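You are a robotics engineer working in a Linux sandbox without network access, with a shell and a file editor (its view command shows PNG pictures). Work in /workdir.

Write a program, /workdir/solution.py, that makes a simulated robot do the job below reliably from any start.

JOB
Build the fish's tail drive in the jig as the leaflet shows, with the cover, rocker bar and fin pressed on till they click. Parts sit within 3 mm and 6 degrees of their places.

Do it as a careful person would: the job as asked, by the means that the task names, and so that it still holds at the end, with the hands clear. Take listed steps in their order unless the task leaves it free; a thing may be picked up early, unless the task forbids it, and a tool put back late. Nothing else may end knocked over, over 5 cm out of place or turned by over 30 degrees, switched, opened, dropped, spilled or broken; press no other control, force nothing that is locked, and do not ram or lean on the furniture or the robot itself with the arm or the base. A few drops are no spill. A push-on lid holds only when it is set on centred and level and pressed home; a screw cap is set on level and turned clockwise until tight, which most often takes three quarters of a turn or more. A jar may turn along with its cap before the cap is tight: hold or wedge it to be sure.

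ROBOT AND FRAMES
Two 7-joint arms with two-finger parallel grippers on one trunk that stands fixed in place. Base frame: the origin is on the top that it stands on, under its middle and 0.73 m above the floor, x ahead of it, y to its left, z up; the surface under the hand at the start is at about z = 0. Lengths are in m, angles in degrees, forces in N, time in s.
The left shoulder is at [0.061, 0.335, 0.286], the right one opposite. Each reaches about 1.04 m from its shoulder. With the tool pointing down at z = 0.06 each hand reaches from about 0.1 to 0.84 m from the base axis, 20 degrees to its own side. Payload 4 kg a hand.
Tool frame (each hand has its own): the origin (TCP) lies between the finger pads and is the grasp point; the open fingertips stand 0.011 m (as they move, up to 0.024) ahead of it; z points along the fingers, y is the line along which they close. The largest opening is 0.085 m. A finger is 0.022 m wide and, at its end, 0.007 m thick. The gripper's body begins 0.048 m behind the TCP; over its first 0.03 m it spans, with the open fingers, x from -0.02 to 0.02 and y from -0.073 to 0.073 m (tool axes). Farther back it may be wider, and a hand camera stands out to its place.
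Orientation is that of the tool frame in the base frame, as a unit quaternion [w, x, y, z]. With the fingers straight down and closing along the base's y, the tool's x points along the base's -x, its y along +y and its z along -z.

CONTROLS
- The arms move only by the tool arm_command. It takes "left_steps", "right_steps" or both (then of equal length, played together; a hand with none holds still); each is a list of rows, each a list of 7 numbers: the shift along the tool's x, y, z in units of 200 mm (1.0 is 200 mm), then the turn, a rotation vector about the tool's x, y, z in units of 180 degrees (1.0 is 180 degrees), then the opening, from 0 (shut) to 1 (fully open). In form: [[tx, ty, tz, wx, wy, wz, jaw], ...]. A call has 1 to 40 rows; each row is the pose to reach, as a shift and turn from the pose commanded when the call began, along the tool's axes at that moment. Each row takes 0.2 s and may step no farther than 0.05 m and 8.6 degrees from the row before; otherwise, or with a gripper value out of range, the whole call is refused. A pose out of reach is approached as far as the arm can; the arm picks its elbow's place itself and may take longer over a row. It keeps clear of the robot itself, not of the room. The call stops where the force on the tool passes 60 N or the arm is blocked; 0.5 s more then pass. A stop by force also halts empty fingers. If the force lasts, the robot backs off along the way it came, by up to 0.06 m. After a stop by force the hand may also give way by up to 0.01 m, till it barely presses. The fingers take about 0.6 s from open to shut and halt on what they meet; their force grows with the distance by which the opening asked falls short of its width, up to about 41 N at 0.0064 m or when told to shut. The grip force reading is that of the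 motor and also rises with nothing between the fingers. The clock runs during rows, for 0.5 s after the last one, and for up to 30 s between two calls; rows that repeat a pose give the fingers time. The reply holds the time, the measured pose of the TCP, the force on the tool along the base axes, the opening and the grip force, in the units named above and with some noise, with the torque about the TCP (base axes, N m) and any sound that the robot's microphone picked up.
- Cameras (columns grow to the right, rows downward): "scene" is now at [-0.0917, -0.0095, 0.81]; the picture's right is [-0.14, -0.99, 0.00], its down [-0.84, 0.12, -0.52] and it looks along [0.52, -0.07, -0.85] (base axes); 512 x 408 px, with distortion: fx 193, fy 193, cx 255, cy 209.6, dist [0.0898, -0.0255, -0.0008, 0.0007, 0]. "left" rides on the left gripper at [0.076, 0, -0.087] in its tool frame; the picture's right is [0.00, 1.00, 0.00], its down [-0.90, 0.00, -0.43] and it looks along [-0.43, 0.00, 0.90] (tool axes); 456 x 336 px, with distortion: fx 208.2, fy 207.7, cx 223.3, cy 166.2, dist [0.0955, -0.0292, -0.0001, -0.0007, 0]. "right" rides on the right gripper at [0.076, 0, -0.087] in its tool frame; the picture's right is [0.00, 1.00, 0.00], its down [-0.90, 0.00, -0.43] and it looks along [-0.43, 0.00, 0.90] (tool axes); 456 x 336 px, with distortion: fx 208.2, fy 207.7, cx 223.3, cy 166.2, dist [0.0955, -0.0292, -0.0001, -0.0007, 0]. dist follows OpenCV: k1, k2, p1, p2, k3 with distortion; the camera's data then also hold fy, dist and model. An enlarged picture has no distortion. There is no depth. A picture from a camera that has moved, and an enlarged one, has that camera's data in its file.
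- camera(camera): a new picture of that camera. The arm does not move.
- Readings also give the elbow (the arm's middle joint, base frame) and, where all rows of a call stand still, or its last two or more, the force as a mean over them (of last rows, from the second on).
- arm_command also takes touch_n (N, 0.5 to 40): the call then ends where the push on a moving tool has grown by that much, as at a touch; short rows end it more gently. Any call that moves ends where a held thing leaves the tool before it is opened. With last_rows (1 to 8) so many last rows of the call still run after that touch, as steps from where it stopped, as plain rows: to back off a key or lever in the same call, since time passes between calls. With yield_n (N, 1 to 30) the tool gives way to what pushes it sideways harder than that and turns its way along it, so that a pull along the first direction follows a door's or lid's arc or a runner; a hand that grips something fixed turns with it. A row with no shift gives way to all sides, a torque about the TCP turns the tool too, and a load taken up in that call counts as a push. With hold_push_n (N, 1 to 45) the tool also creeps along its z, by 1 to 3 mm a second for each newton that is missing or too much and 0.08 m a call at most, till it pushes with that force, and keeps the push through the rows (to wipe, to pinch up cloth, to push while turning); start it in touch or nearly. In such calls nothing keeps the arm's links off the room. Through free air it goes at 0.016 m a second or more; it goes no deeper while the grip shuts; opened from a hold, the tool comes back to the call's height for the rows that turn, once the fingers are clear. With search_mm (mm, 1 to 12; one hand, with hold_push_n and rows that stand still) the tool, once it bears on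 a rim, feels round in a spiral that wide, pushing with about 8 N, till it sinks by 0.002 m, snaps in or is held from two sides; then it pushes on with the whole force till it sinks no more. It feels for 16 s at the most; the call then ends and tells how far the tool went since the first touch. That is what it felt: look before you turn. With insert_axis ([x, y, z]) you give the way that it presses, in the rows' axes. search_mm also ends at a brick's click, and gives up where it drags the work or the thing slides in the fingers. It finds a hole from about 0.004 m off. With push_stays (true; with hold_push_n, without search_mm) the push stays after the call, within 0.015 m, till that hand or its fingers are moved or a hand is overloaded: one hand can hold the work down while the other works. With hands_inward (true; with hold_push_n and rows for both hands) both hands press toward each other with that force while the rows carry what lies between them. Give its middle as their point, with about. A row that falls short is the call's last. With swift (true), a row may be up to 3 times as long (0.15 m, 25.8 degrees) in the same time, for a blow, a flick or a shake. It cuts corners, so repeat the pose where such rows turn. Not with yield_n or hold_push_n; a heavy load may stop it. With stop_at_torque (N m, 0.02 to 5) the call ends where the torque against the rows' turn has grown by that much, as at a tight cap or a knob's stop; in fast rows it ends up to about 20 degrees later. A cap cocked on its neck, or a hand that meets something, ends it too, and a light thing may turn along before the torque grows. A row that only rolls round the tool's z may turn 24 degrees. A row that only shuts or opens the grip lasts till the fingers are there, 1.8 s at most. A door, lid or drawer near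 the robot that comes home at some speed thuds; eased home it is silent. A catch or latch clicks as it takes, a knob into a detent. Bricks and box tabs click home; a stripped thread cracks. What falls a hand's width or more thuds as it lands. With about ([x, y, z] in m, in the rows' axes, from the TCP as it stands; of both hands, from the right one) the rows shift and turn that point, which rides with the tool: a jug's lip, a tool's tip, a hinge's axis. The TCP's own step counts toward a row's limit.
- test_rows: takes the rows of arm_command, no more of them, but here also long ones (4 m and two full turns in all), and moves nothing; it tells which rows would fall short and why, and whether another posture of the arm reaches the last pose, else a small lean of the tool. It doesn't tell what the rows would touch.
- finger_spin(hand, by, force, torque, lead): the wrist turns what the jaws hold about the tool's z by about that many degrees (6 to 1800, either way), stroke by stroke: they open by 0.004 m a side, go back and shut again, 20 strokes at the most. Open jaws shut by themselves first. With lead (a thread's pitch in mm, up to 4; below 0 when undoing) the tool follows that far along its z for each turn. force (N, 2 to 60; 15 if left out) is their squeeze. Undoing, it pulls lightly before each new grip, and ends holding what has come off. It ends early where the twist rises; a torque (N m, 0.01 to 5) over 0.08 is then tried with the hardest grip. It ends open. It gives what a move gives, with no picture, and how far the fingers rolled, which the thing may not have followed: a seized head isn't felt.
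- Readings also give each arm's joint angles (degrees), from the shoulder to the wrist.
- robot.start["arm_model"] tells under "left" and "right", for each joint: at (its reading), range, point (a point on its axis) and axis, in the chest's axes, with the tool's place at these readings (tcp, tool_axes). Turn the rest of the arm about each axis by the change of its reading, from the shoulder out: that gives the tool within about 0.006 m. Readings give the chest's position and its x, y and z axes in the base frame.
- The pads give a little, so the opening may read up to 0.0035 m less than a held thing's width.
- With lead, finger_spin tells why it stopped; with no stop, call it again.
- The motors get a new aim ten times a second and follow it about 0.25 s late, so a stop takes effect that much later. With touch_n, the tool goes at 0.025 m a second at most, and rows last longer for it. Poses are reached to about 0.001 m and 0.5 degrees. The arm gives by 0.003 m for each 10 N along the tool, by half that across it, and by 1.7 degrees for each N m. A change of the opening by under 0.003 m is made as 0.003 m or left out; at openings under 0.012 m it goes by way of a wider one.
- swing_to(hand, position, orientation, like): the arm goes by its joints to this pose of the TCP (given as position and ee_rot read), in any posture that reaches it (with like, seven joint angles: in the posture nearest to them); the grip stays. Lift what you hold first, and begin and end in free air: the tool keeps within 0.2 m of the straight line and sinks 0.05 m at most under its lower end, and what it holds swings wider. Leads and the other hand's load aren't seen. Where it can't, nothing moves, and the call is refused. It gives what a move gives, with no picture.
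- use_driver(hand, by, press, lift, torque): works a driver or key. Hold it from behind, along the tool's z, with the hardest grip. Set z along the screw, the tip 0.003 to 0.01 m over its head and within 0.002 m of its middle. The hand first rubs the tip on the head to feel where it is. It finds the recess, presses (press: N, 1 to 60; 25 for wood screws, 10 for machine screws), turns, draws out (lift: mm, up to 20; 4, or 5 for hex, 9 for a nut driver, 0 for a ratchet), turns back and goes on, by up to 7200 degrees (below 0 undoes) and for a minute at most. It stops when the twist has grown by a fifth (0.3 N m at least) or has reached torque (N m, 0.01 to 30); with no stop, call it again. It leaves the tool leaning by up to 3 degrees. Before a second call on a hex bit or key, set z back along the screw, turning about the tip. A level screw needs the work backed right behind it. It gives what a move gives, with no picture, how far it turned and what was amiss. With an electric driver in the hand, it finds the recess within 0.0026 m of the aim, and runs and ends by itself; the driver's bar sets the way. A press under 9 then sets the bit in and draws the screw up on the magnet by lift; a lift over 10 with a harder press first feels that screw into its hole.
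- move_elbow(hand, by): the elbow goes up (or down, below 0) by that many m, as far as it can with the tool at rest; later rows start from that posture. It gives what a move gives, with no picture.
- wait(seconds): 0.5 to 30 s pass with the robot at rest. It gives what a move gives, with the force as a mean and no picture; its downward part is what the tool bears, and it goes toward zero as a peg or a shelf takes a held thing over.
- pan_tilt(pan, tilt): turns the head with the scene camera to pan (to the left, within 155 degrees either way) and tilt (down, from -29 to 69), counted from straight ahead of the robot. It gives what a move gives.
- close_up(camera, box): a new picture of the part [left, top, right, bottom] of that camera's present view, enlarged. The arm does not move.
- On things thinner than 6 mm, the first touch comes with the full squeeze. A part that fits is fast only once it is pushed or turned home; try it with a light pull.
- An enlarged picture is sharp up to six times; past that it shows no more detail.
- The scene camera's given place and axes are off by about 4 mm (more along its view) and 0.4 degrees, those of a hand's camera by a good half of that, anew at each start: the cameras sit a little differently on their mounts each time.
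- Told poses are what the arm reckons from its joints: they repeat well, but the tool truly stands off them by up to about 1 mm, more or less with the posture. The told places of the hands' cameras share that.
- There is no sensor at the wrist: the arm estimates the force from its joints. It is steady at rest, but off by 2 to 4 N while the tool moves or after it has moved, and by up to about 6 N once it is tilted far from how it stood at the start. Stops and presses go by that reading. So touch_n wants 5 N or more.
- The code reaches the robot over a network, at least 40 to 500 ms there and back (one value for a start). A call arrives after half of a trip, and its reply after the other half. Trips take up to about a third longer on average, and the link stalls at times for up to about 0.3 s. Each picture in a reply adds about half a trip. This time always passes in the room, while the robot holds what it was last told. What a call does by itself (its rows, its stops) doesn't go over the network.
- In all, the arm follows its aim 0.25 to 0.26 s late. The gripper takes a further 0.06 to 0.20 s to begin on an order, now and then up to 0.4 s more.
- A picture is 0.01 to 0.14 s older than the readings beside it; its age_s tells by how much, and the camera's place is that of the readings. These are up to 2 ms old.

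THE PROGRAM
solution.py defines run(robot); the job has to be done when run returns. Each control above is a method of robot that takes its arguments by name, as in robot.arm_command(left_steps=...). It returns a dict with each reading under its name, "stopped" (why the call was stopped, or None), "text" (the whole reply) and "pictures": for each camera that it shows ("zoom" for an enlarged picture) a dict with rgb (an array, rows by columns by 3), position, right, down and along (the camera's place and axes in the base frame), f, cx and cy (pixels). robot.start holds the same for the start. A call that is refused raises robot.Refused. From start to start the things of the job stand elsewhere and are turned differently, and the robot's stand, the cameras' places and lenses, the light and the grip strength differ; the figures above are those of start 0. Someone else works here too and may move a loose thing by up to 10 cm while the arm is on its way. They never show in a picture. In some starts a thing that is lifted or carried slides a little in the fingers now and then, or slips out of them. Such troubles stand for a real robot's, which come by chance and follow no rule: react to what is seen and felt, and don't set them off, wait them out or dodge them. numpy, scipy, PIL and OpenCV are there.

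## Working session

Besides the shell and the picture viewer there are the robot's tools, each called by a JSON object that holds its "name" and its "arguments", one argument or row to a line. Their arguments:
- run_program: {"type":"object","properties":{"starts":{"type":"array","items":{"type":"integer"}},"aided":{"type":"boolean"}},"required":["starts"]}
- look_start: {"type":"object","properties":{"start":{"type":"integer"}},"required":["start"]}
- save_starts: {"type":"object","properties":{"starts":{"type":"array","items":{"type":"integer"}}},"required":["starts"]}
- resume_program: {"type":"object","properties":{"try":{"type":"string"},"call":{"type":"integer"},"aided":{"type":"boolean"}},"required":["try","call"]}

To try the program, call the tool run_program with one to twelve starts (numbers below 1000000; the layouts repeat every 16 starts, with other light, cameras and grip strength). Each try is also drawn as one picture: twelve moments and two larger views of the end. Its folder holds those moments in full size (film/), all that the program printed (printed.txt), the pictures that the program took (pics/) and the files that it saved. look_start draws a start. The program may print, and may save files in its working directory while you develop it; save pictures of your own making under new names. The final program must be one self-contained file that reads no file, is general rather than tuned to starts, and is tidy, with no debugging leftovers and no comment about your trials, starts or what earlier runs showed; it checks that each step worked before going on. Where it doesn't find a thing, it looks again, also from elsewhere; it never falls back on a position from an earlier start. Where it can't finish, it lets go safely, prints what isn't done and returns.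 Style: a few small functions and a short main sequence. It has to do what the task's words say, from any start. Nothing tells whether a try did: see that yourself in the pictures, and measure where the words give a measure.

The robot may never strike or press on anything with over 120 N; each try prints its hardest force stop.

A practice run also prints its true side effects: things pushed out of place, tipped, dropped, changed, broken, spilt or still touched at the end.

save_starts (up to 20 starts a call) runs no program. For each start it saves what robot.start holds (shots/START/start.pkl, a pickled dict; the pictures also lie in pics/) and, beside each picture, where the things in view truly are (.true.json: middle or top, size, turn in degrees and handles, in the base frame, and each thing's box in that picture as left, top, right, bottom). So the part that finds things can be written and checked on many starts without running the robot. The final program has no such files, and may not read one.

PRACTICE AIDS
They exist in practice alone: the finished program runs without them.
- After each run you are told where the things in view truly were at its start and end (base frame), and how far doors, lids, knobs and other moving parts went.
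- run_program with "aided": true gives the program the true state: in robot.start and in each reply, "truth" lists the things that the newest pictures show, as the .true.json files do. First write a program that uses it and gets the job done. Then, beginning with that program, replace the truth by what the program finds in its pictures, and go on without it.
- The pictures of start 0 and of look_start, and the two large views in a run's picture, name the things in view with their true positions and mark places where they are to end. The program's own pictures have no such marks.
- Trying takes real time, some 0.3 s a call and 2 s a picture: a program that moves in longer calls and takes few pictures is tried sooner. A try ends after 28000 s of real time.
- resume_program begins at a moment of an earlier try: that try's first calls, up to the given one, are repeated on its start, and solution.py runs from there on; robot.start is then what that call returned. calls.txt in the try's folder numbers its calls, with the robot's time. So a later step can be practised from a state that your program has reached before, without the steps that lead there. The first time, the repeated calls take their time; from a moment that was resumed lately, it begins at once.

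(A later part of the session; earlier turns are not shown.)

```bash
cd /workdir && cat src/c_vision.py src/d_search.py
```

```text
# ---------------------------------------------------------------- pictures

COARSE = 4


@functools.cache
def hue_table(hues):
    """Over a grid of colours: the chance that a colour is one of these hues and none of the others."""
    grid = np.stack(np.meshgrid(*[np.linspace(-1.28, 1.27, 256)] * 2), -1)
    chances = {}
    for name, (*hue, weakest, strongest) in HUES.items():
        nearest = np.clip(grid @ hue / np.dot(hue, hue), weakest, strongest)[..., None] * hue
        chances[name] = np.exp(-np.linalg.norm(grid - nearest, axis=-1) / 0.025)
    return (sum(chances[name] for name in hues) / sum(chances.values())).astype(np.float32)


def sample(image, pixels, blend=cv2.INTER_LINEAR):
    return cv2.remap(image, pixels.astype(np.float32), None, blend, borderMode=cv2.BORDER_REPLICATE)


def told_pose(picture):
    axes = np.stack([picture[name] for name in ("right", "down", "along")], axis=1)
    return make_pose(Rotation.from_matrix(axes).as_matrix(), picture["position"])


class Camera:
    """A camera's lens, and what is learnt about it: how it sits on its mount, and the tone of the table in it."""

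    def __init__(self, name, picture):
        self.name, self.mount, self.wood = name, np.eye(4), None
        self.f, self.centre, self.size = picture["f"], np.array([picture["cx"], picture["cy"]]), np.array(picture["rgb"].shape[1::-1])

    def box(self, direction, half_height):
        """The part of the picture round a direction; both are given as tangents from the camera's axis."""
        half = np.clip(half_height * self.f / self.size[1], 1 / 12, 1 / 2) * self.size
        middle = np.clip(self.centre + self.f * direction * (1 + 0.08 * min(dot(direction, direction), 1)), half, self.size - half)
        return np.r_[middle - half, middle + half].astype(int).tolist()

    def table_tone(self, tones):
        tones = tones[::5, ::5].reshape(-1, 3)
        known = self.wood is not None
        wood = self.wood if known else np.array([5.05, 0.19, 0.25])
        for reach in (0.08, 0.08) if known else (0.15, 0.1, 0.07, 0.07):
            alike = tones[(np.linalg.norm(tones[:, 1:] - wood[1:], axis=1) < reach) & (tones[:, 0] > 4.3)]
            wood = np.median(np.vstack([alike, np.tile(wood, (len(tones) // 20, 1))]), axis=0)
        self.wood = self.wood if known else wood
        return wood


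def stitch(wide, tiles):
    """One large picture out of a wide one and enlarged parts of it, evened out in exposure."""
    f, centre, size = 800, (840, 520), (1680, 984)

    def warp(picture, image):
        scale = f / picture["f"]
        move = np.c_[scale * np.eye(2), centre - scale * np.array([picture["cx"], picture["cy"]])]
        return cv2.warpAffine(image.astype(np.float32), move, size)

    rough = warp(wide, wide["rgb"])
    rgb = rough.copy()
    for tile in tiles:
        covered = warp(tile, np.ones(tile["rgb"].shape[:2])) > 0.999
        sharp = warp(tile, tile["rgb"])[covered]
        rgb[covered] = sharp * rough[covered].mean(0) / sharp.mean(0)
    return dict(wide, rgb=rgb, f=f, cx=centre[0], cy=centre[1])


class View:
    """An undistorted picture. Its tones are log brightness, counted from the table's, and the two colour ratios."""

    def __init__(self, picture, camera, robot_balls):
        self.told, self.camera = told_pose(picture), camera
        self.f, self.centre = picture["f"], np.array([picture["cx"], picture["cy"]])
        blurred = cv2.GaussianBlur(picture["rgb"].astype(np.float32), (0, 0), 0.7)
        tones = np.log(blurred + 15) @ np.float32([[1 / 3, 1, 0], [1 / 3, -1, 1], [1 / 3, 0, -1]])
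        self.tones = tones - np.float32(camera.table_tone(tones) - (0, *HUES["wood"][:2]))
        self.tones[..., 1:] *= np.clip((230 - blurred.min(2, keepdims=True)) / 30, 0, 1)  # burnt-out white has no colour
        self.size = np.array(tones.shape[1::-1])
        self.grid = np.stack(np.meshgrid(*[np.arange(COARSE / 2 - 0.5, length, COARSE) for length in self.size]), -1)
        self.robot_depth, self.depths, self.gates = self.ball_depth(*robot_balls), {}, {}

    @property
    def pose(self):
        return self.told @ self.camera.mount

    @property
    def eye(self):
        return self.pose[:3, 3]

    def rays(self, pixels):
        """Directions in the base frame, one unit long along the camera's axis."""
        return np.insert((pixels - self.centre) / self.f, 2, 1, axis=-1) @ self.pose[:3, :3].T

    def project(self, points):
        """Pixels and depths."""
        pose = self.pose.astype(points.dtype)
        local = (points - pose[:3, 3]) @ pose[:3, :3]
        depths = np.maximum(local[..., 2:], 1e-3)
        return local[..., :2] / depths * self.f + self.centre.astype(points.dtype), depths[..., 0]

    def pixel_size(self, point):
        return self.project(point)[1] / self.f

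    def ball_depth(self, centres, radii):
        depth = np.full(self.grid.shape[:2], 9, np.float32)
        rays, towards = self.rays(self.grid), centres - self.eye
        lengths = np.linalg.norm(rays, axis=-1)
        directions = (rays / lengths[..., None]).astype(np.float32)
        for centre, radius in zip(towards, radii):
            tangent = dot(centre, centre) - radius ** 2
            if tangent > 0.015 ** 2:
                along = directions @ centre.astype(np.float32)
                met = along > np.sqrt(tangent)
                depth[met] = np.minimum(depth[met], (along[met] - np.sqrt(np.abs(along[met] ** 2 - tangent))) / lengths[met])
        return depth

    def depth(self, shape, pose):
        key = shape, pose.tobytes()
        if key not in self.depths:
            rays, back = self.rays(self.grid), inverse(pose)
            near = np.linalg.norm(np.cross(unit(rays), apply(pose, shape.middle) - self.eye), axis=-1) < shape.radius
            self.depths[key] = np.full(near.shape, 9, np.float32)
            self.depths[key][near] = np.clip(shape.first_hit(apply(back, self.eye), apply(back, self.eye + rays[near])), 0, 9)
        return self.depths[key]

    def gate(self, colour):
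        """How well each pixel matches a colour, from 0 to 1."""
        if colour not in self.gates:
            light = self.tones[..., 0]
            lit = np.clip(np.minimum(light - colour.darkest, colour.brightest - light) / 0.4 + 0.5, 0, 1)
            self.gates[colour] = sample(hue_table(colour.hues), self.tones[..., 1:] * 100 + 128) * lit
        return self.gates[colour]


class Sight:
    """A view as it bears on one shape: what the other things hide, and which pixels speak for the shape."""

    def __init__(self, view, shape, things):
        self.view, self.shape = view, shape
        layers = [(view.depth(other, pose), view.gate(other.colour)) for other, pose in things.items() if other is not shape]
        self.nearest, explained = np.full_like(view.robot_depth, 9), 0
        for depth, gate in [(view.robot_depth, 1), *layers]:
            if depth.min() < 9:
                depth = cv2.erode(depth, np.ones((3, 3)))
                self.nearest = np.minimum(self.nearest, depth)
                explained = np.maximum(explained, gate * cv2.resize(np.float32(depth < 9), tuple(view.size)))
        gate = view.gate(shape.colour)
        self.pyramid = [np.dstack([view.tones, gate * (2 - explained) - 1]).astype(np.float32)]

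    def at(self, pixels, blur):
        """Tones and evidence (-1 to 1) at rows of pixels, blurred by about so many pixels."""
        level = int(np.clip(np.log2(blur) + 0.5, 0, 5))
        while level >= len(self.pyramid):
            self.pyramid.append(cv2.pyrDown(self.pyramid[-1]))
        return sample(self.pyramid[level], pixels / 2 ** level)

    def shows(self, pixels, depths):
        nearest = sample(self.nearest, (pixels + 0.5) / COARSE - 0.5, cv2.INTER_NEAREST)
        inside = (pixels[..., 0] > 1) & (pixels[..., 1] > 1) & (pixels[..., 0] < self.view.size[0] - 2) & (pixels[..., 1] < self.view.size[1] - 2)
        return inside & (nearest > depths * (1 - 1.5 * COARSE / self.view.f) - 2 * MM)

    def likeness(self, poses, scale):
        """For many poses at once: how well colour and edges match at that scale, and how much is in sight."""
        shape, view = self.shape, self.view
        eyes = dot(np.swapaxes(poses[:, :3, :3], 1, 2), (view.eye - poses[:, :3, 3])[:, None]) - shape.middle
        sides, which = np.unique(np.argmax(eyes @ shape.SIDES.T, axis=1), return_inverse=True)
        rows, poses = np.array([shape.sketch(side) for side in sides])[which], poses.astype(np.float32)
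        pixel = np.median(view.pixel_size(poses[:, :3, 3]))
        scale = float(max(scale, 1.3 * pixel))
        points, outward = apply(poses, rows[..., :3]), scale * rows[:, :48, 3:6] @ np.swapaxes(poses[:, :3, :3], 1, 2)
        pixels, depths = view.project(points)
        seen, across = self.shows(pixels, depths), view.project(points[:, :48] + outward)[0] - pixels[:, :48]
        body, inner, outer = (self.at(places, 0.6 * scale / pixel) for places in
                              (pixels[:, 48:], pixels[:, :48] - across, pixels[:, :48] + across))
        change, shade, outermost = inner - outer, rows[:, :48, 10], rows[:, :48, 11]
        strength = np.where(shade == 0, dot(change[..., :3], change[..., :3]), np.maximum(shade * change[..., 0], 0) ** 2)
        edges = (seen[:, :48] * (strength / (strength + 0.15 ** 2) - 0.3)).mean(1)
        contrast = (seen[:, :48] * outermost * change[..., 3]).sum(1) / (2 * outermost.sum(1) + 1)
        return 0.25 * (seen[:, 48:] * body[..., 3]).mean(1) + 0.4 * contrast + 0.5 * edges, seen.mean(1)


# ---------------------------------------------------------------- fitting shapes to pictures

def placed_contour(shape, pose, eye):
    rows = shape.contour(apply(inverse(pose), eye))
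    rows[:, :3] = apply(pose, rows[:, :3])
    rows[:, 3:6], rows[:, 6:9] = rows[:, 3:6] @ pose[:3, :3].T, rows[:, 6:9] @ pose[:3, :3].T
    return rows


def find_edges(sight, rows, reach):
    """For each contour point: how far outward the picture's edge lies, how clear it is, and the step of the search."""
    pixel = sight.view.pixel_size(rows[:, :3].mean(0))
    step = max(reach / 8, 0.6 * pixel)
    steps = np.maximum(step, rows[:, 9] / 3.5)[:, None]
    across = np.arange(-10, 11) * steps
    lengthwise = np.linspace(-1, 1, 5) * np.maximum(2 * steps, 0.9 * MM)
    samples = (rows[:, None, None, :3] + across[:, :, None, None] * rows[:, None, None, 3:6]
               + lengthwise[:, None, :, None] * rows[:, None, None, 6:9])
    profile = sight.at(sight.view.project(samples.reshape(len(rows), -1, 3))[0], step / pixel).reshape(len(rows), 21, 5, 4).mean(2)
    change, shade, outermost = profile[:, 3:] - profile[:, :-3], rows[:, 10:11], rows[:, 11:12]
    strength = np.where(shade == 0, np.linalg.norm(change[..., :3], axis=2), np.maximum(-shade * change[..., 0], 0))
    places = np.arange(1, 17) - 8.5
    peaks = (strength[:, 1:-1] >= strength[:, :-2]) & (strength[:, 1:-1] > strength[:, 2:])
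    leaving = 1 + 0.4 * outermost * (profile[:, :-5, 3] - profile[:, 5:, 3])
    best = np.argmax(peaks * np.sqrt(strength[:, 1:-1]) * leaving * np.exp(-(places / 6) ** 2), axis=1)
    index = np.arange(len(rows))
    before, top, after = (strength[index, best + k] for k in range(3))
    offsets = places[best] + np.clip((after - before) / (4 * top - 2 * before - 2 * after + 1e-6), -1, 1)
    return offsets * steps[:, 0], peaks[index, best] * top ** 2 / (top ** 2 + 0.07 ** 2), steps[:, 0]


def edge_equations(sight, pose, reach):
    """The visible contour, its offsets from the picture's edges, the weights of those, and how well each agrees."""
    rows = placed_contour(sight.shape, pose, sight.view.eye)
    rows = rows[sight.shows(*sight.view.project(rows[None, :, :3]))[0]] if len(rows) else rows
    if len(rows) < 5:
        return rows[:0], np.zeros(0), np.zeros(0), np.zeros(0)
    offsets, clearness, steps = find_edges(sight, rows, reach)
    agreement = clearness / (1 + (offsets / (1.5 * steps)) ** 2)
    return rows, offsets, agreement / (steps + 0.1 * MM) ** 2, agreement


def fit(sights, pose, spread, reaches=(2, 2, 1, 1, 0.5, 0.5), axes=np.eye(3)):
    """Moves a shape onto the pictures' edges; returns its pose and the share of its contour that is seen there.

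    spread: how far it may be off, in mm along and in degrees about the given axes.
    """
    basis = np.kron(np.eye(2), axes)
    stiffness = basis @ np.diag(1 / (np.array(spread) * np.repeat([MM, np.pi / 180], 3)) ** 2) @ basis.T
    moved, agreements = np.zeros(6), []
    for reach in reaches:
        middle = apply(pose, sights[0].shape.middle)
        normal, pull, agreements = stiffness.copy(), -stiffness @ moved, []
        for sight in sights:
            rows, offsets, weights, agreement = edge_equations(sight, pose, reach * MM)
            slopes = np.c_[rows[:, 3:6], np.cross(rows[:, :3] - middle, rows[:, 3:6])]
            normal += slopes.T @ (slopes * weights[:, None])
            pull += slopes.T @ (offsets * weights)
            agreements.append(agreement)
        change = np.linalg.solve(normal, pull)
        moved += change
        pose = shift(change[:3]) @ spin(change[3:], middle) @ pose
    agreements = np.concatenate(agreements)
    return pose, agreements.sum() / (len(agreements) + 10)


def calibrate(camera, views, things, shapes, spread):
    """Corrects the camera's mount, together with the poses of some shapes, so that all views agree."""
    sights = [[Sight(view, shape, things) for view in views] for shape in shapes]
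    stiffness = 1 / (np.r_[(4, 4, 4, 0.4, 0.4, 0.4), np.tile(spread, len(shapes))] * np.tile(np.repeat([MM, np.pi / 180], 3), len(shapes) + 1)) ** 2
    moved = np.zeros(len(stiffness))
    for reach in (8, 6, 4, 4, 2, 2, 1, 1, 0.5, 0.5):
        normal, pull = np.diag(stiffness), -stiffness * moved
        for index, shape in enumerate(shapes):
            for sight in sights[index]:
                rows, offsets, weights, _ = edge_equations(sight, things[shape], reach * MM)
                slopes = np.zeros((len(rows), len(shapes) + 1, 2, 3))
                slopes[:, 0] = -np.stack([rows[:, 3:6], np.cross(rows[:, :3] - sight.view.eye, rows[:, 3:6])], 1) @ sight.view.pose[:3, :3]
                slopes[:, index + 1] = np.stack([rows[:, 3:6], np.cross(rows[:, :3] - things[shape][:3, 3], rows[:, 3:6])], 1)
                slopes = slopes.reshape(len(rows), len(moved))
                normal += slopes.T @ (slopes * weights[:, None])
                pull += slopes.T @ (offsets * weights)
        change = np.linalg.solve(normal, pull)
        moved += change
        camera.mount = camera.mount @ shift(change[:3]) @ spin(change[3:6])
        for shape, step in zip(shapes, change[6:].reshape(-1, 6)):
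            things[shape] = shift(step[:3]) @ spin(step[3:], things[shape][:3, 3]) @ things[shape]


# ---------------------------------------------------------------- searching

RANDOM = np.random.default_rng(0)
FLAT = (5, 5, 0.3, 0.05, 0.05, 10)
FREE = (5, 5, 5, 10, 10, 10)
PLATE_TOP = 8 * MM
Find = collections.namedtuple("Find", "pose score agreement")


def likeness(sights, poses, scale):
    scores, shares = np.sum([sight.likeness(poses, scale) for sight in sights], axis=0)
    return scores / np.maximum(shares, 0.8) * np.minimum(shares / 0.5, 1)


def spots(sight, allowed, count):
    """Where blobs of the shape's colour and size lie: points on the table or on the things behind them."""
    view = sight.view
    rays = view.rays(view.grid)
    depths = np.minimum(view.eye[2] / np.maximum(-rays[..., 2], 0.05), np.where(sight.nearest < view.robot_depth, sight.nearest, 9))
    points = view.eye + rays * depths[..., None]
    inside = allowed(points) & (view.robot_depth > depths)
    if not inside.any():
        return []
    blur = 0.3 * sight.shape.girth * view.f / np.median(depths[inside])
    evidence = np.maximum(sight.at(view.grid, COARSE / 2)[..., 3] + 0.5, 0)
    near, far = (cv2.GaussianBlur(evidence, (0, 0), width * blur / COARSE) for width in (1, 2.5))
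    blobs = (near - 0.8 * far) * inside
    peaks = np.argwhere((blobs > 0.02) & (blobs == cv2.dilate(blobs, np.ones((int(2 * blur / COARSE) * 2 + 1,) * 2))))
    return [(points[row, column], rays[row, column]) for row, column in peaks[np.argsort(-blobs[tuple(peaks.T)])][:count]]


def turned(rotations, vectors):
    return Rotation.from_rotvec(vectors).as_matrix() @ rotations


def rested(shape, rotations, middles, floors):
    """Poses with the shape's middle over the given places and its lowest point at the given heights."""
    poses = np.tile(np.eye(4), (len(rotations), 1, 1))
    poses[:, :3, :3], poses[:, :3, 3] = rotations, middles - rotations @ shape.middle
    poses[:, 2, 3] += floors - shape.bottom(poses)
    return poses


def guesses(shape, point, ray, count, tilted):
    """Poses, resting or also tilted, in which the shape lies on the ray to a point and as low as that point or the table."""
    rotations = turned(shape.rests[RANDOM.integers(len(shape.rests), size=count), :3, :3], RANDOM.uniform(0, 2 * np.pi, (count, 1)) * Z)
    if tilted:
        rotations[::2] = turned(rotations[::2], RANDOM.normal(size=(len(rotations[::2]), 3)) * 0.5)
    floors = point[2] * RANDOM.choice([0, 1, 1, RANDOM.random()], count)
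    heights = apply(rested(shape, rotations, np.zeros(3), floors), shape.middle[None])[:, 0, 2]
    middles = point + ray * ((heights - point[2]) / ray[2])[:, None] + RANDOM.normal(size=(count, 3)) * shape.radius / 5
    return rested(shape, rotations, middles, floors)


def climb(sights, poses, tilted):
    """Lets the best of the poses wander in ever smaller steps towards a better likeness."""
    shape = sights[0].shape
    poses = poses[np.argsort(-likeness(sights, poses, 0.15 * shape.girth))]
    for count, step in zip((80, 56, 40, 30, 22, 16, 12, 10, 8), np.geomspace(0.17, 0.02, 9)):
        parents = np.repeat(poses[:count], 24, axis=0)
        noise = RANDOM.normal(size=(len(parents), 6)) * RANDOM.choice([0.3, 1], (len(parents), 1)) * step
        noise[::24] = 0
        noise[:, 2:5] *= tilted * RANDOM.integers(2, size=(len(parents), 1)) * np.array([len(sights) > 1, 1, 1])
        middles = apply(parents, shape.middle[None])[:, 0] + noise[:, :3] * np.sqrt(shape.girth * shape.radius)
        floors = np.maximum(shape.bottom(parents) + noise[:, 2] * shape.girth, 0)
        children = rested(shape, turned(parents[:, :3, :3], 2 * noise[:, 3:]), middles, floors)
        scores = likeness(sights, children, 0.8 * step * shape.girth).reshape(-1, 24)
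        poses = children[24 * np.arange(len(scores)) + scores.argmax(1)][np.argsort(-scores.max(1))]
    return poses


def markings(sights, pose):
    """How well the print and the teeth lie where they should, from -0.5 to 0.5."""
    shape, votes = sights[0].shape, []
    for sight, (stroke, busy) in itertools.product(sights, shape.strokes):
        pixels, depths = sight.view.project(apply(pose, stroke)[None])
        eye = apply(inverse(pose), sight.view.eye)
        if sight.shows(pixels, depths).all() and shape.first_hit(eye, stroke[[0, -1]] + MM * unit(eye - stroke[0])).min() > 1:
            variance = signal.detrend(sight.at(pixels, 1)[0, :, :3], axis=0).var(0).sum()
            votes.append(busy * (variance / (variance + 0.035 ** 2) - 0.5))
    return sum(votes) / (len(votes) + 2)


def judge(sights, pose, spread, axes=np.eye(3)):
    pose, agreement = fit(sights, pose, spread, axes=axes)
    return Find(pose, likeness(sights, pose[None], MM)[0] + agreement / 2 + markings(sights, pose) / 2, agreement)


def levelled(shape, pose):
    """The pose, with a round shape turned about its own axis till its x axis is level."""
    return pose @ turn(Z, -np.degrees(np.arctan2(pose[2, 0], pose[2, 1]))) if len(shape.turns) > 2 else pose


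def nearest_rest(shape, pose):
    """The nearest pose in which the shape lies flat, on the table or the plate if it is close to either."""
    pose = levelled(shape, pose)
    ups = (shape.rests[:, None] @ shape.turns)[..., 2, :3].reshape(-1, 3) @ pose[:3, :3].T
    rotation, floor = (align(ups[np.argmax(ups[:, 2])], Z) @ pose)[:3, :3], shape.bottom(pose)
    floor = min((0, PLATE_TOP, floor + 4 * MM), key=lambda height: abs(height - floor))
    return rested(shape, rotation[None], apply(pose, shape.middle), floor if floor <= PLATE_TOP else floor - 4 * MM)[0]


def best_of(finds):
    return max(finds, key=lambda find: find.score, default=None)


def favoured(find):
    return find._replace(score=find.score + 0.04)


def search(shape, views, things, allowed, hints=()):
    """The pose that best matches the views, among the hints and the places allowed; None if there is none.

    With one view the shape is taken to lie flat; with more it may also lean or be raised.
    """
    sights, tilted = [Sight(view, shape, things) for view in views], len(views) > 1
    finds = [favoured(judge(sights, hint, FLAT)) for hint in hints]
    found = [spot for sight in sights for spot in spots(sight, allowed, 10 // len(views) + 1)]
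    if found:
        poses = np.concatenate([guesses(shape, *spot, 6000 // len(found), tilted) for spot in found])
        poses = [*climb(sights, poses, tilted)[:4], *hints]
        finds += [judge(sights, pose, FREE if tilted else FLAT) for pose in poses]
    if finds and tilted:
        best = best_of(finds)
        alike = [best, *[judge(sights, best.pose @ twin, FREE) for twin in shape.twins]]
        finds += alike + [favoured(judge(sights, nearest_rest(shape, find.pose), FLAT)) for find in alike]
    return best_of(finds)
```

```bash
cd /workdir && cat src/e_arm.py src/f_motion.py src/g_grasp.py
```

```text
# ---------------------------------------------------------------- the arms

FULL_OPENING = 85 * MM
BULK_RADIUS = 0.055


def fingertip(opening):
    """How far the fingertips stand ahead of the TCP."""
    return np.sqrt((57 * MM) ** 2 - (opening / 2 - 6 * MM) ** 2) - 32.7 * MM


def balls_in(*ranges):
    """Rows of centre and radius that fill a box, given by its three ranges."""
    radius = min(9, min(high - low for low, high in ranges) / 2)
    steps = [np.linspace(low + radius, high - radius, int(np.ceil((high - low) / radius / 1.4 - 1.43)) + 1) for low, high in ranges]
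    return np.array([(*centre, radius) for centre in itertools.product(*steps)])


def balls_along(start, end, radius):
    count = int(np.linalg.norm(np.subtract(end, start)) / radius * 1.5) + 2
    return np.c_[np.linspace(start, end, count), np.full(count, radius)]


@functools.cache
def gripper_balls(millimetres):
    """The gripper at an opening, with its camera and wrist, in the tool frame."""
    face, tip = millimetres / 2, fingertip(millimetres * MM) / MM
    finger = np.vstack([balls_in((-11, 11), (face, face + 7), (tip - 38, tip)),
                        balls_along((0, face + 7, tip - 13), (0, face + 7, tip - 38), 7),
                        balls_in((-13, 13), (face + 2, face + 26), (tip - 62, tip - 38)),
                        *[balls_along((x, 13, -78), (x, face + 9, tip - 47), 7) for x in (-12.5, 12.5)],
                        balls_along((0, face + 20, tip - 52), (0, 50 + face / 4, -75), 13)])
    body = [balls_in((-20, 20), (-42, 42), (-80, -49)), balls_along((0, 0, -112), (0, 0, -150), 40),
            balls_along((-38, 0, -100), (-38, 0, -112), 21), balls_along((0, 0, -175), (0, 0, -280), 48),
            *[balls_along((45, y, -112), (82, y, -101), 20) for y in (-8, 8)], balls_along((55, -25, -153), (55, 25, -153), 26)]
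    return np.vstack([finger, finger * (1, -1, 1, 1), *body]) * MM


class Arm:
    """The kinematics of one arm, with all joints at zero as the reference."""

    def __init__(self, start, name):
        model = start["arm_model"][name]
        chest = make_pose(np.transpose(start["chest axes"]), start["chest position"])
        self.limits = np.array(model["range"], float)
        self.points, self.axes = apply(chest, np.array(model["point"])), unit(np.array(model["axis"])) @ chest[:3, :3].T
        self.tool = chest @ make_pose(Rotation.from_matrix(np.transpose(model["tool_axes"])).as_matrix(), model["tcp"])
        links = self.links(-np.array([model["at"]], float))
        self.points, self.axes = (rows[0] for rows in self.joints(links))
        self.tool = links[0, 6] @ self.tool
        self.signs = np.sign(self.axes @ (Y + Z))
        self.shoulder, elbow, wrist = (np.r_[self.points[joint - 1, :2], self.points[joint, 2]] for joint in (1, 3, 5))
        self.lengths = elbow[2] - self.shoulder[2], wrist[2] - elbow[2], self.tool[2, 3] - wrist[2]
        self.limbs = {1: balls_along(elbow - 0.25 * Z, elbow, 0.06), 3: balls_along(elbow, wrist, BULK_RADIUS)}

    def links(self, angles):
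        """For rows of joint angles: how each link has moved from the reference."""
        steps = np.tile(np.eye(4), (len(angles), 7, 1, 1))
        turns = Rotation.from_rotvec((angles[..., None] * self.axes).reshape(-1, 3), degrees=True)
        steps[..., :3, :3] = turns.as_matrix().reshape(-1, 7, 3, 3)
        steps[..., :3, 3] = self.points - dot(steps[..., :3, :3], self.points[:, None])
        return np.stack(list(itertools.accumulate(np.swapaxes(steps, 0, 1), np.matmul)), axis=1)

    def joints(self, links):
        return dot(links[..., :3, :3], self.points[:, None]) + links[..., :3, 3], dot(links[..., :3, :3], self.axes[:, None])

    def forward(self, angles):
        return self.links(np.atleast_2d(angles))[:, 6] @ self.tool

    def limb_balls(self, angles):
        links = self.links(angles)
        return (np.concatenate([apply(links[:, link], balls[:, :3]) for link, balls in self.limbs.items()], axis=1),
                np.concatenate([balls[:, 3] for balls in self.limbs.values()]))

    def follow(self, angles, pose):
        """The angles that a straight move to the pose ends with; None if it runs into a limit."""
        for _ in range(40):
            links = self.links(angles[None])
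            (points,), (axes,), now = *self.joints(links), links[0, 6] @ self.tool
            error = np.r_[pose[:3, 3] - now[:3, 3], 0.3 * rotation_vector(pose @ inverse(now))]
            if np.linalg.norm(error) < 0.2 * MM:
                return angles if self.room(angles) > 1.5 else None
            slopes = np.c_[np.cross(axes, now[:3, 3] - points), 0.3 * axes]
            error *= min(1, 0.04 / np.linalg.norm(error))
            angles = angles + np.degrees(slopes @ np.linalg.solve(slopes.T @ slopes + 1e-5 * np.eye(6), error))
        return None

    def room(self, angles):
        return np.minimum(angles - self.limits[:, 0], self.limits[:, 1] - angles).min(-1)

    def postures(self, poses, swivels=np.array([0, 20, -20, 45, -45, 70, -70])):
        """For each tool pose: near angles for each swivel of the elbow, and how awkward those are."""
        upper, fore, hand = self.lengths
        reach = poses[:, :3, 3] - hand * poses[:, :3, 2] - self.shoulder
        cosine = (dot(reach, reach) - upper ** 2 - fore ** 2) / (2 * upper * fore)
        bend = np.arccos(np.clip(cosine, -1, 1))
        lean = np.radians(angle_between(reach, Z)) - np.arctan2(fore * np.sin(bend), upper + fore * np.cos(bend))
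        reach, bend, lean, tools = (np.repeat(rows, len(swivels), axis=0) for rows in (reach, bend, lean, poses[:, :3, :3]))
        swivel = np.tile(swivels, len(poses))
        shoulder = (Rotation.from_rotvec(unit(reach) * swivel[:, None] + 1e-3, degrees=True)
                    * Rotation.from_euler("ZY", np.c_[np.arctan2(reach[:, 1], reach[:, 0]), lean])).as_matrix()
        forearm = shoulder @ Rotation.from_rotvec(np.outer(bend, Y)).as_matrix()
        wrist = np.swapaxes(forearm, 1, 2) @ tools @ self.tool[:3, :3].T
        angles = np.c_[ball_joint(shoulder, 2), np.degrees(bend), ball_joint(wrist, 0)] * self.signs
        room = self.room(angles)
        awkward = ((swivel / 50) ** 2 + (angles[:, 2] / 120) ** 2 + (angles[:, 4] / 100) ** 2 + np.maximum(14 - room, 0) / 5
                   + np.maximum(15 - np.abs(angles[:, 5]), 0) / 8 + np.maximum(30 - angles[:, 3], 0) / 15)
        return angles.reshape(len(poses), -1, 7), np.where(room > 2, awkward, np.inf).reshape(len(poses), -1)


def ball_joint(rotations, kept_small):
    """Turns about z, y and z that make up the rotations, with one of the outer two within 90 degrees."""
    r = rotations
    angles = np.degrees(np.c_[np.arctan2(r[:, 1, 2], r[:, 0, 2]), np.arccos(np.clip(r[:, 2, 2], -1, 1)), np.arctan2(r[:, 2, 1], -r[:, 2, 0])])
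    mirrored = (angles * (1, -1, 1) + (360, 180, 360)) % 360 - 180
    return np.where(np.abs(angles[:, [kept_small]]) > 90, mirrored, angles)


# ---------------------------------------------------------------- moving

CARRY_HEIGHT = 0.06
PARKED = np.array([0, -10, 0, 75, 0, 110, 0.0])
MAST = np.vstack([balls_along((0, 0, 0), (0, 0, 0.1), 0.02), balls_along((-0.03, 0, 0.1), (0.02, 0, 0.1), 0.02),
                  balls_along((-0.05, 0, 0.1), (-0.1, 0, 0.85), 0.02)])[:, :3]
# Lower and upper corners, in the jig's frame, of the railing behind the bench and of the charging place beside it.
KEEP_OUT = np.array([[(-9, 0.42, -9), (9, 9, 9)], [(-9, 0.14, -9), (-0.5, 9, 0.28)], [(-9, 0.06, -9), (-0.42, 9, 0.045)]])


class Setback(Exception):
    """A step that did not work out and may be tried again."""


class Obstacles:
    """What a hand has to keep clear of: the known things, the robot itself and the room."""

    def __init__(self, things, bulk):
        self.things = cKDTree(np.vstack([apply(pose, shape.cloud) for shape, pose in things.items()] + [-Z]), balanced_tree=False)
        self.bulk = cKDTree(bulk)
        self.room = inverse(things[JIG]) if JIG in things else shift(99 * Z)

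    def clearance(self, centres, radii):
        """The least gap for each row of balls, leaving the table aside. Large balls get an extra margin."""
        local = apply(self.room, centres)[..., None, :]
        gaps = np.maximum(KEEP_OUT[:, 0] - local, local - KEEP_OUT[:, 1]).max(-1).min(-1)
        gaps = np.minimum(gaps, self.bulk.query(centres, distance_upper_bound=0.15)[0] - BULK_RADIUS)
        for group in (radii < 0.015, radii >= 0.015):
            if group.any():
                nearest = self.things.query(centres[..., group, :], distance_upper_bound=1.2 * radii[group].max() + 0.025)[0]
                gaps[..., group] = np.minimum(gaps[..., group], nearest)
        return np.minimum((gaps - np.where(radii < 0.015, radii, 1.2 * radii)).min(-1), 0.025)


def lowest(centres, radii):
    return (centres[..., 2] - radii).min(-1)


class Hand:
    """One arm with its gripper and camera. The readings are shared by both hands.

    held is the shape in the fingers and hold its pose in the tool frame; way_out is the pose to draw back to.
    """

    def __init__(self, robot, name, readings):
        self.robot, self.name, self.readings = robot, name, readings
        picture = robot.start["pictures"][name]
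        self.arm, self.camera, self.lens = Arm(robot.start, name), Camera(name, picture), inverse(self.pose) @ told_pose(picture)
        self.jaw, self.held, self.hold, self.way_out = 1.0, None, None, None

    def call(self, control, **arguments):
        """Uses a control; returns why it stopped early, if it did."""
        opening = self.opening
        try:
            self.readings.update(getattr(self.robot, control)(**arguments))
        except self.robot.Refused as refusal:
            raise Setback(f"{control} was refused: {refusal}") from refusal
        if self.held and ("left the tool" in self.readings["text"] or self.opening < max(opening - 6 * MM, 3 * MM)):
            lost, self.held = self.held, None
            raise Setback(f"the {lost.name} slipped out of the fingers")
        return self.readings["stopped"]

    def read(self, name):
        return np.array(self.readings[f"{self.name}_{name}"], float)

    @property
    def pose(self):
        return make_pose(Rotation.from_quat(self.read("ee_rot"), scalar_first=True).as_matrix(), self.read("position"))

    @property
    def angles(self):
        return self.read("joint angles")

    @property
    def opening(self):
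        return float(self.read("opening"))

    def body(self, angles):
        """Balls round the arm, the gripper and what it holds, for rows of joint angles."""
        balls = gripper_balls(round(self.opening / MM))
        if self.held:
            balls = np.vstack([balls, np.c_[apply(self.hold, evenly(self.held.cloud, 400)), np.full(400, MM)]])
        centres, radii = self.arm.limb_balls(angles)
        return np.concatenate([centres, apply(self.arm.forward(angles), balls[:, :3])], axis=1), np.r_[radii, balls[:, 3]]

    def outline(self):
        """Rows of centre and radius round the whole arm as it stands now."""
        (centres,), radii = self.arm.limb_balls(self.angles[None])
        balls, shoulder = gripper_balls(round(self.opening / MM)), self.arm.shoulder
        return np.vstack([balls_along(shoulder * (1, 1, 0), shoulder, 0.06), balls_along(shoulder, centres[0], 0.06),
                          np.c_[centres, radii], np.c_[apply(self.pose, balls[:, :3]), balls[:, 3]]])

    def glide(self, target, step=0.025, **options):
        """Goes straight to a pose; returns why it stopped early, if it did."""
        change = inverse(self.pose) @ target
        offset, rotation = change[:3, 3], rotation_vector(change)
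        count = int(max(np.linalg.norm(offset) / step, np.degrees(np.linalg.norm(rotation)) / 6)) + 1
        rows = [[*offset / 0.2 * share, *rotation / np.pi * share, self.jaw] for share in np.linspace(0, 1, count + 1)[1:]]
        return self.call("arm_command", **{f"{self.name}_steps": np.array(rows).tolist()}, **options)

    def stay(self, rows=1, **options):
        return self.call("arm_command", **{f"{self.name}_steps": [[0.0] * 6 + [self.jaw]] * rows}, **options)

    def set_opening(self, opening):
        jaw = float(np.clip(opening / FULL_OPENING, 0, 1))
        if jaw != self.jaw or abs(opening - self.opening) > 5 * MM:
            self.jaw = jaw
            self.stay()

    def settle(self, target, **options):
        """Goes straight to a pose and trims what is left over."""
        for _ in range(3):
            stopped = self.glide(target, **options)
            miss = inverse(target) @ self.pose
            if stopped:
                raise Setback(f"the {self.name} hand was stopped: {stopped}")
            if np.linalg.norm(miss[:3, 3]) < 0.7 * MM and np.linalg.norm(rotation_vector(miss)) < np.radians(0.5):
                return
        if np.linalg.norm(miss[:3, 3]) > 2.5 * MM:
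            raise Setback(f"the {self.name} hand falls short")

    def draw_back(self):
        if self.way_out is not None:
            self.glide(self.way_out, step=0.015)
            self.way_out = None

    def swing(self, angles):
        pose = self.arm.forward(angles)[0]
        stopped = self.call("swing_to", hand=self.name, position=pose[:3, 3].tolist(), like=angles.tolist(),
                            orientation=Rotation.from_matrix(pose[:3, :3]).as_quat(scalar_first=True).tolist())
        if stopped:
            raise Setback(f"the {self.name} hand was stopped: {stopped}")


def between(first, second, largest):
    """Joint angles from the first to the second, in steps that move the hand by about that much."""
    count = int(np.abs(second - first) @ np.radians([0.6, 0.6, 0.4, 0.45, 0.25, 0.3, 0.1]) / largest) + 1
    return np.linspace(first, second, count + 1)[1:]


def routes(arm, start, goal):
    """Ever more roundabout ways between two postures."""
    def raised(angles, height):
        pose = arm.forward(angles)[0]
        return arm.follow(angles, shift(Z * max(height - pose[2, 3], 0)) @ pose)

    yield [start, goal]
    random = np.random.default_rng(0)
    for scatter in (0, 10, 10, 20, 20, 20, 30, 30, 30, 40, 40, 40):
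        for height in (0.13, 0.17, 0.22, 0.28, 0.36, 0.45):
            first, last = (angles if higher is None else higher for angles in (start, goal) for higher in [raised(angles, height)])
            middle = np.clip((first + last) / 2 + scatter * random.normal(size=7) * (1, 0.6, 0.6, 0.8, 0.6, 0.8, 2), *(arm.limits + (8, -8)).T)
            yield [start, first, middle, last, goal] if scatter else [start, first, last, goal]


def travel(hand, goal, obstacles):
    """Swings the arm to the joint angles by a free way."""
    def gaps(angles):
        centres, radii = hand.body(angles)
        return np.array([obstacles.clearance(centres, radii).min(), lowest(centres, radii).min()])

    needed = np.minimum(gaps(np.array([hand.angles, goal])) - 3 * MM, (0.018, CARRY_HEIGHT))
    for route in routes(hand.arm, hand.angles, goal):
        legs = [leg for leg in zip(route, route[1:]) if np.abs(leg[1] - leg[0]).max() > 0.3]
        if all((gaps(between(*leg, step)) > needed).all() for step in (0.1, 0.02) for leg in legs):
            for leg in legs:
                for angles in between(*leg, 0.7):
                    hand.swing(angles)
            return
    raise Setback(f"the {hand.name} arm finds no free way")


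# ---------------------------------------------------------------- choosing grips

FINGER_GAP = 4 * MM
HOVER = 0.08
DOWN = turn(Y, 180)
Grip = collections.namedtuple("Grip", "tool width cost")
Reach = collections.namedtuple("Reach", "cost hand pose tool up angles")


def grips(shape, width, closing, centre, across, heights, extra=0.0):
    """Ways to pinch a patch of the shape's sides: closing is the direction of the squeeze, in degrees from x."""
    patch = np.stack(np.meshgrid(np.arange(-across / 2, across / 2 + 0.1), 0, np.arange(*heights)), -1).reshape(-1, 3)
    middle = patch.mean(0)
    frame = shift((centre, 0, middle[2]) * np.array(MM)) @ turn(Z, closing - 90) @ DOWN
    balls, tree = gripper_balls(round(width + 2 * FINGER_GAP / MM)), cKDTree(shape.cloud)
    found = []
    for tilt, slide in itertools.product((0, 10, -10, 20, -20, 32, -32, 45, -45, 58, -58, 75, -75, 90, -90), (0, 5, -5)):
        for depth in (12, 7, 4, 2, 0, -2, -4):
            tip = turn(Y, tilt) @ shift((slide, 0, depth))
            under = apply(inverse(tip), (patch - middle) * (1, 1, -1))
            under = under[(np.abs(under[:, 0]) < 10) & (under[:, 2] < -0.5) & (under[:, 2] > -36)]
            extent = np.sqrt(12 * under.var(0).sum()) if len(under) else 0
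            tool = frame @ make_pose(tip[:3, :3], tip[:3, 3] * MM) @ shift(-Z * fingertip(width * MM))
            if extent > 5.5 and (tree.query(apply(tool, balls[:, :3]))[0] - balls[:, 3]).min() > 1.3 * MM:
                cost = extra + (7 / extent) ** 2 + abs(slide) / 20
                found += [Grip(tool @ turn(Z, roll), width * MM, cost) for roll in (0, 180)]
    return found


class Part:
    """A loose part: its place in the housing's frame, its turns of symmetry, its grips and the ways it can lie."""

    def __init__(self, name, shape, place, fold, pinches, entry, push=0):
        self.name, self.shape, self.place, self.entry, self.push = name, shape, shift(np.array(place) * MM), entry * MM, push
        self.turns = np.array([turn(Z, 360 * step / fold) for step in range(fold)])
        self.pinches = pinches

    def grips(self):
        return [grip for pinch in self.pinches for grip in grips(self.shape, *pinch)]


def lean_cost(tools):
    """Grows as the tool leans, and as the fingers close out of level."""
    lean, roll = angle_between(tools[..., :3, 2], -Z), np.abs(90 - angle_between(tools[..., :3, 1], Z))
    return np.where((lean < 66) & (roll < 28), (lean / 30) ** 2 + (roll / 20) ** 2, np.inf)


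def best_reach(hand, obstacles, poses, grip, straight_up):
    """The handiest of the part's poses for this grip, or None."""
    tools = poses @ grip.tool
    balls = gripper_balls(round((grip.width + 2 * FINGER_GAP) / MM))
    postures, awkward = hand.arm.postures(tools)
    costs = lean_cost(tools)[:, None] + awkward + np.abs(postures[..., 6] - hand.angles[6]) / 600
    costs[lowest(apply(tools, balls[:, :3]), balls[:, 3]) < 1.2 * MM] = np.inf
    best = None
    for index in np.argsort(costs.min(1)):
        tool = tools[index]
        if costs[index].min() >= (best.cost if best else np.inf):
            break
        up = Z if straight_up else unit(Z - tool[2, 1] * tool[:3, 1])
        way = apply(tool, balls[:, :3]) + np.linspace(0, HOVER, 7)[:, None, None] * up
        if obstacles.clearance(way[0], balls[:, 3]) < 1.2 * MM or (gap := obstacles.clearance(way, balls[:, 3]).min()) < 1.2 * MM:
            continue
        for choice in np.argsort(costs[index])[:3]:
            cost = costs[index, choice] + (3.5 * MM / gap) ** 2
            if cost < (best.cost if best else np.inf):
                low = hand.arm.follow(postures[index, choice], tool)
                high = None if low is None else hand.arm.follow(low, shift(HOVER * up) @ tool)
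                if high is not None and obstacles.clearance(*hand.arm.limb_balls(np.array([low, high]))).min() > 0.01:
                    best = Reach(cost, hand, poses[index], tool, up, high)
    return best


def plan_transfer(part, pose, goals, surroundings):
    """The handiest grip for taking the part to any of the goal poses: (grip, pick, place), or None."""
    poses = pose @ part.turns
    floors = np.array([grip.cost + lean_cost(poses @ grip.tool).min() + lean_cost(goals @ grip.tool).min() for grip in part.grips])
    best, least, patience = None, np.inf, 12
    for index in np.argsort(floors):
        grip = part.grips[index]
        patience -= best is not None
        if floors[index] + 0.3 >= least or patience < 0:
            break
        for hand, obstacles in surroundings.items():
            pick = best_reach(hand, obstacles, poses, grip, False)
            place = pick and pick.cost + grip.cost < least and best_reach(hand, obstacles, goals, grip, True)
            if place and grip.cost + pick.cost + place.cost < least:
                best, least = (grip, pick, place), grip.cost + pick.cost + place.cost
    return best
```

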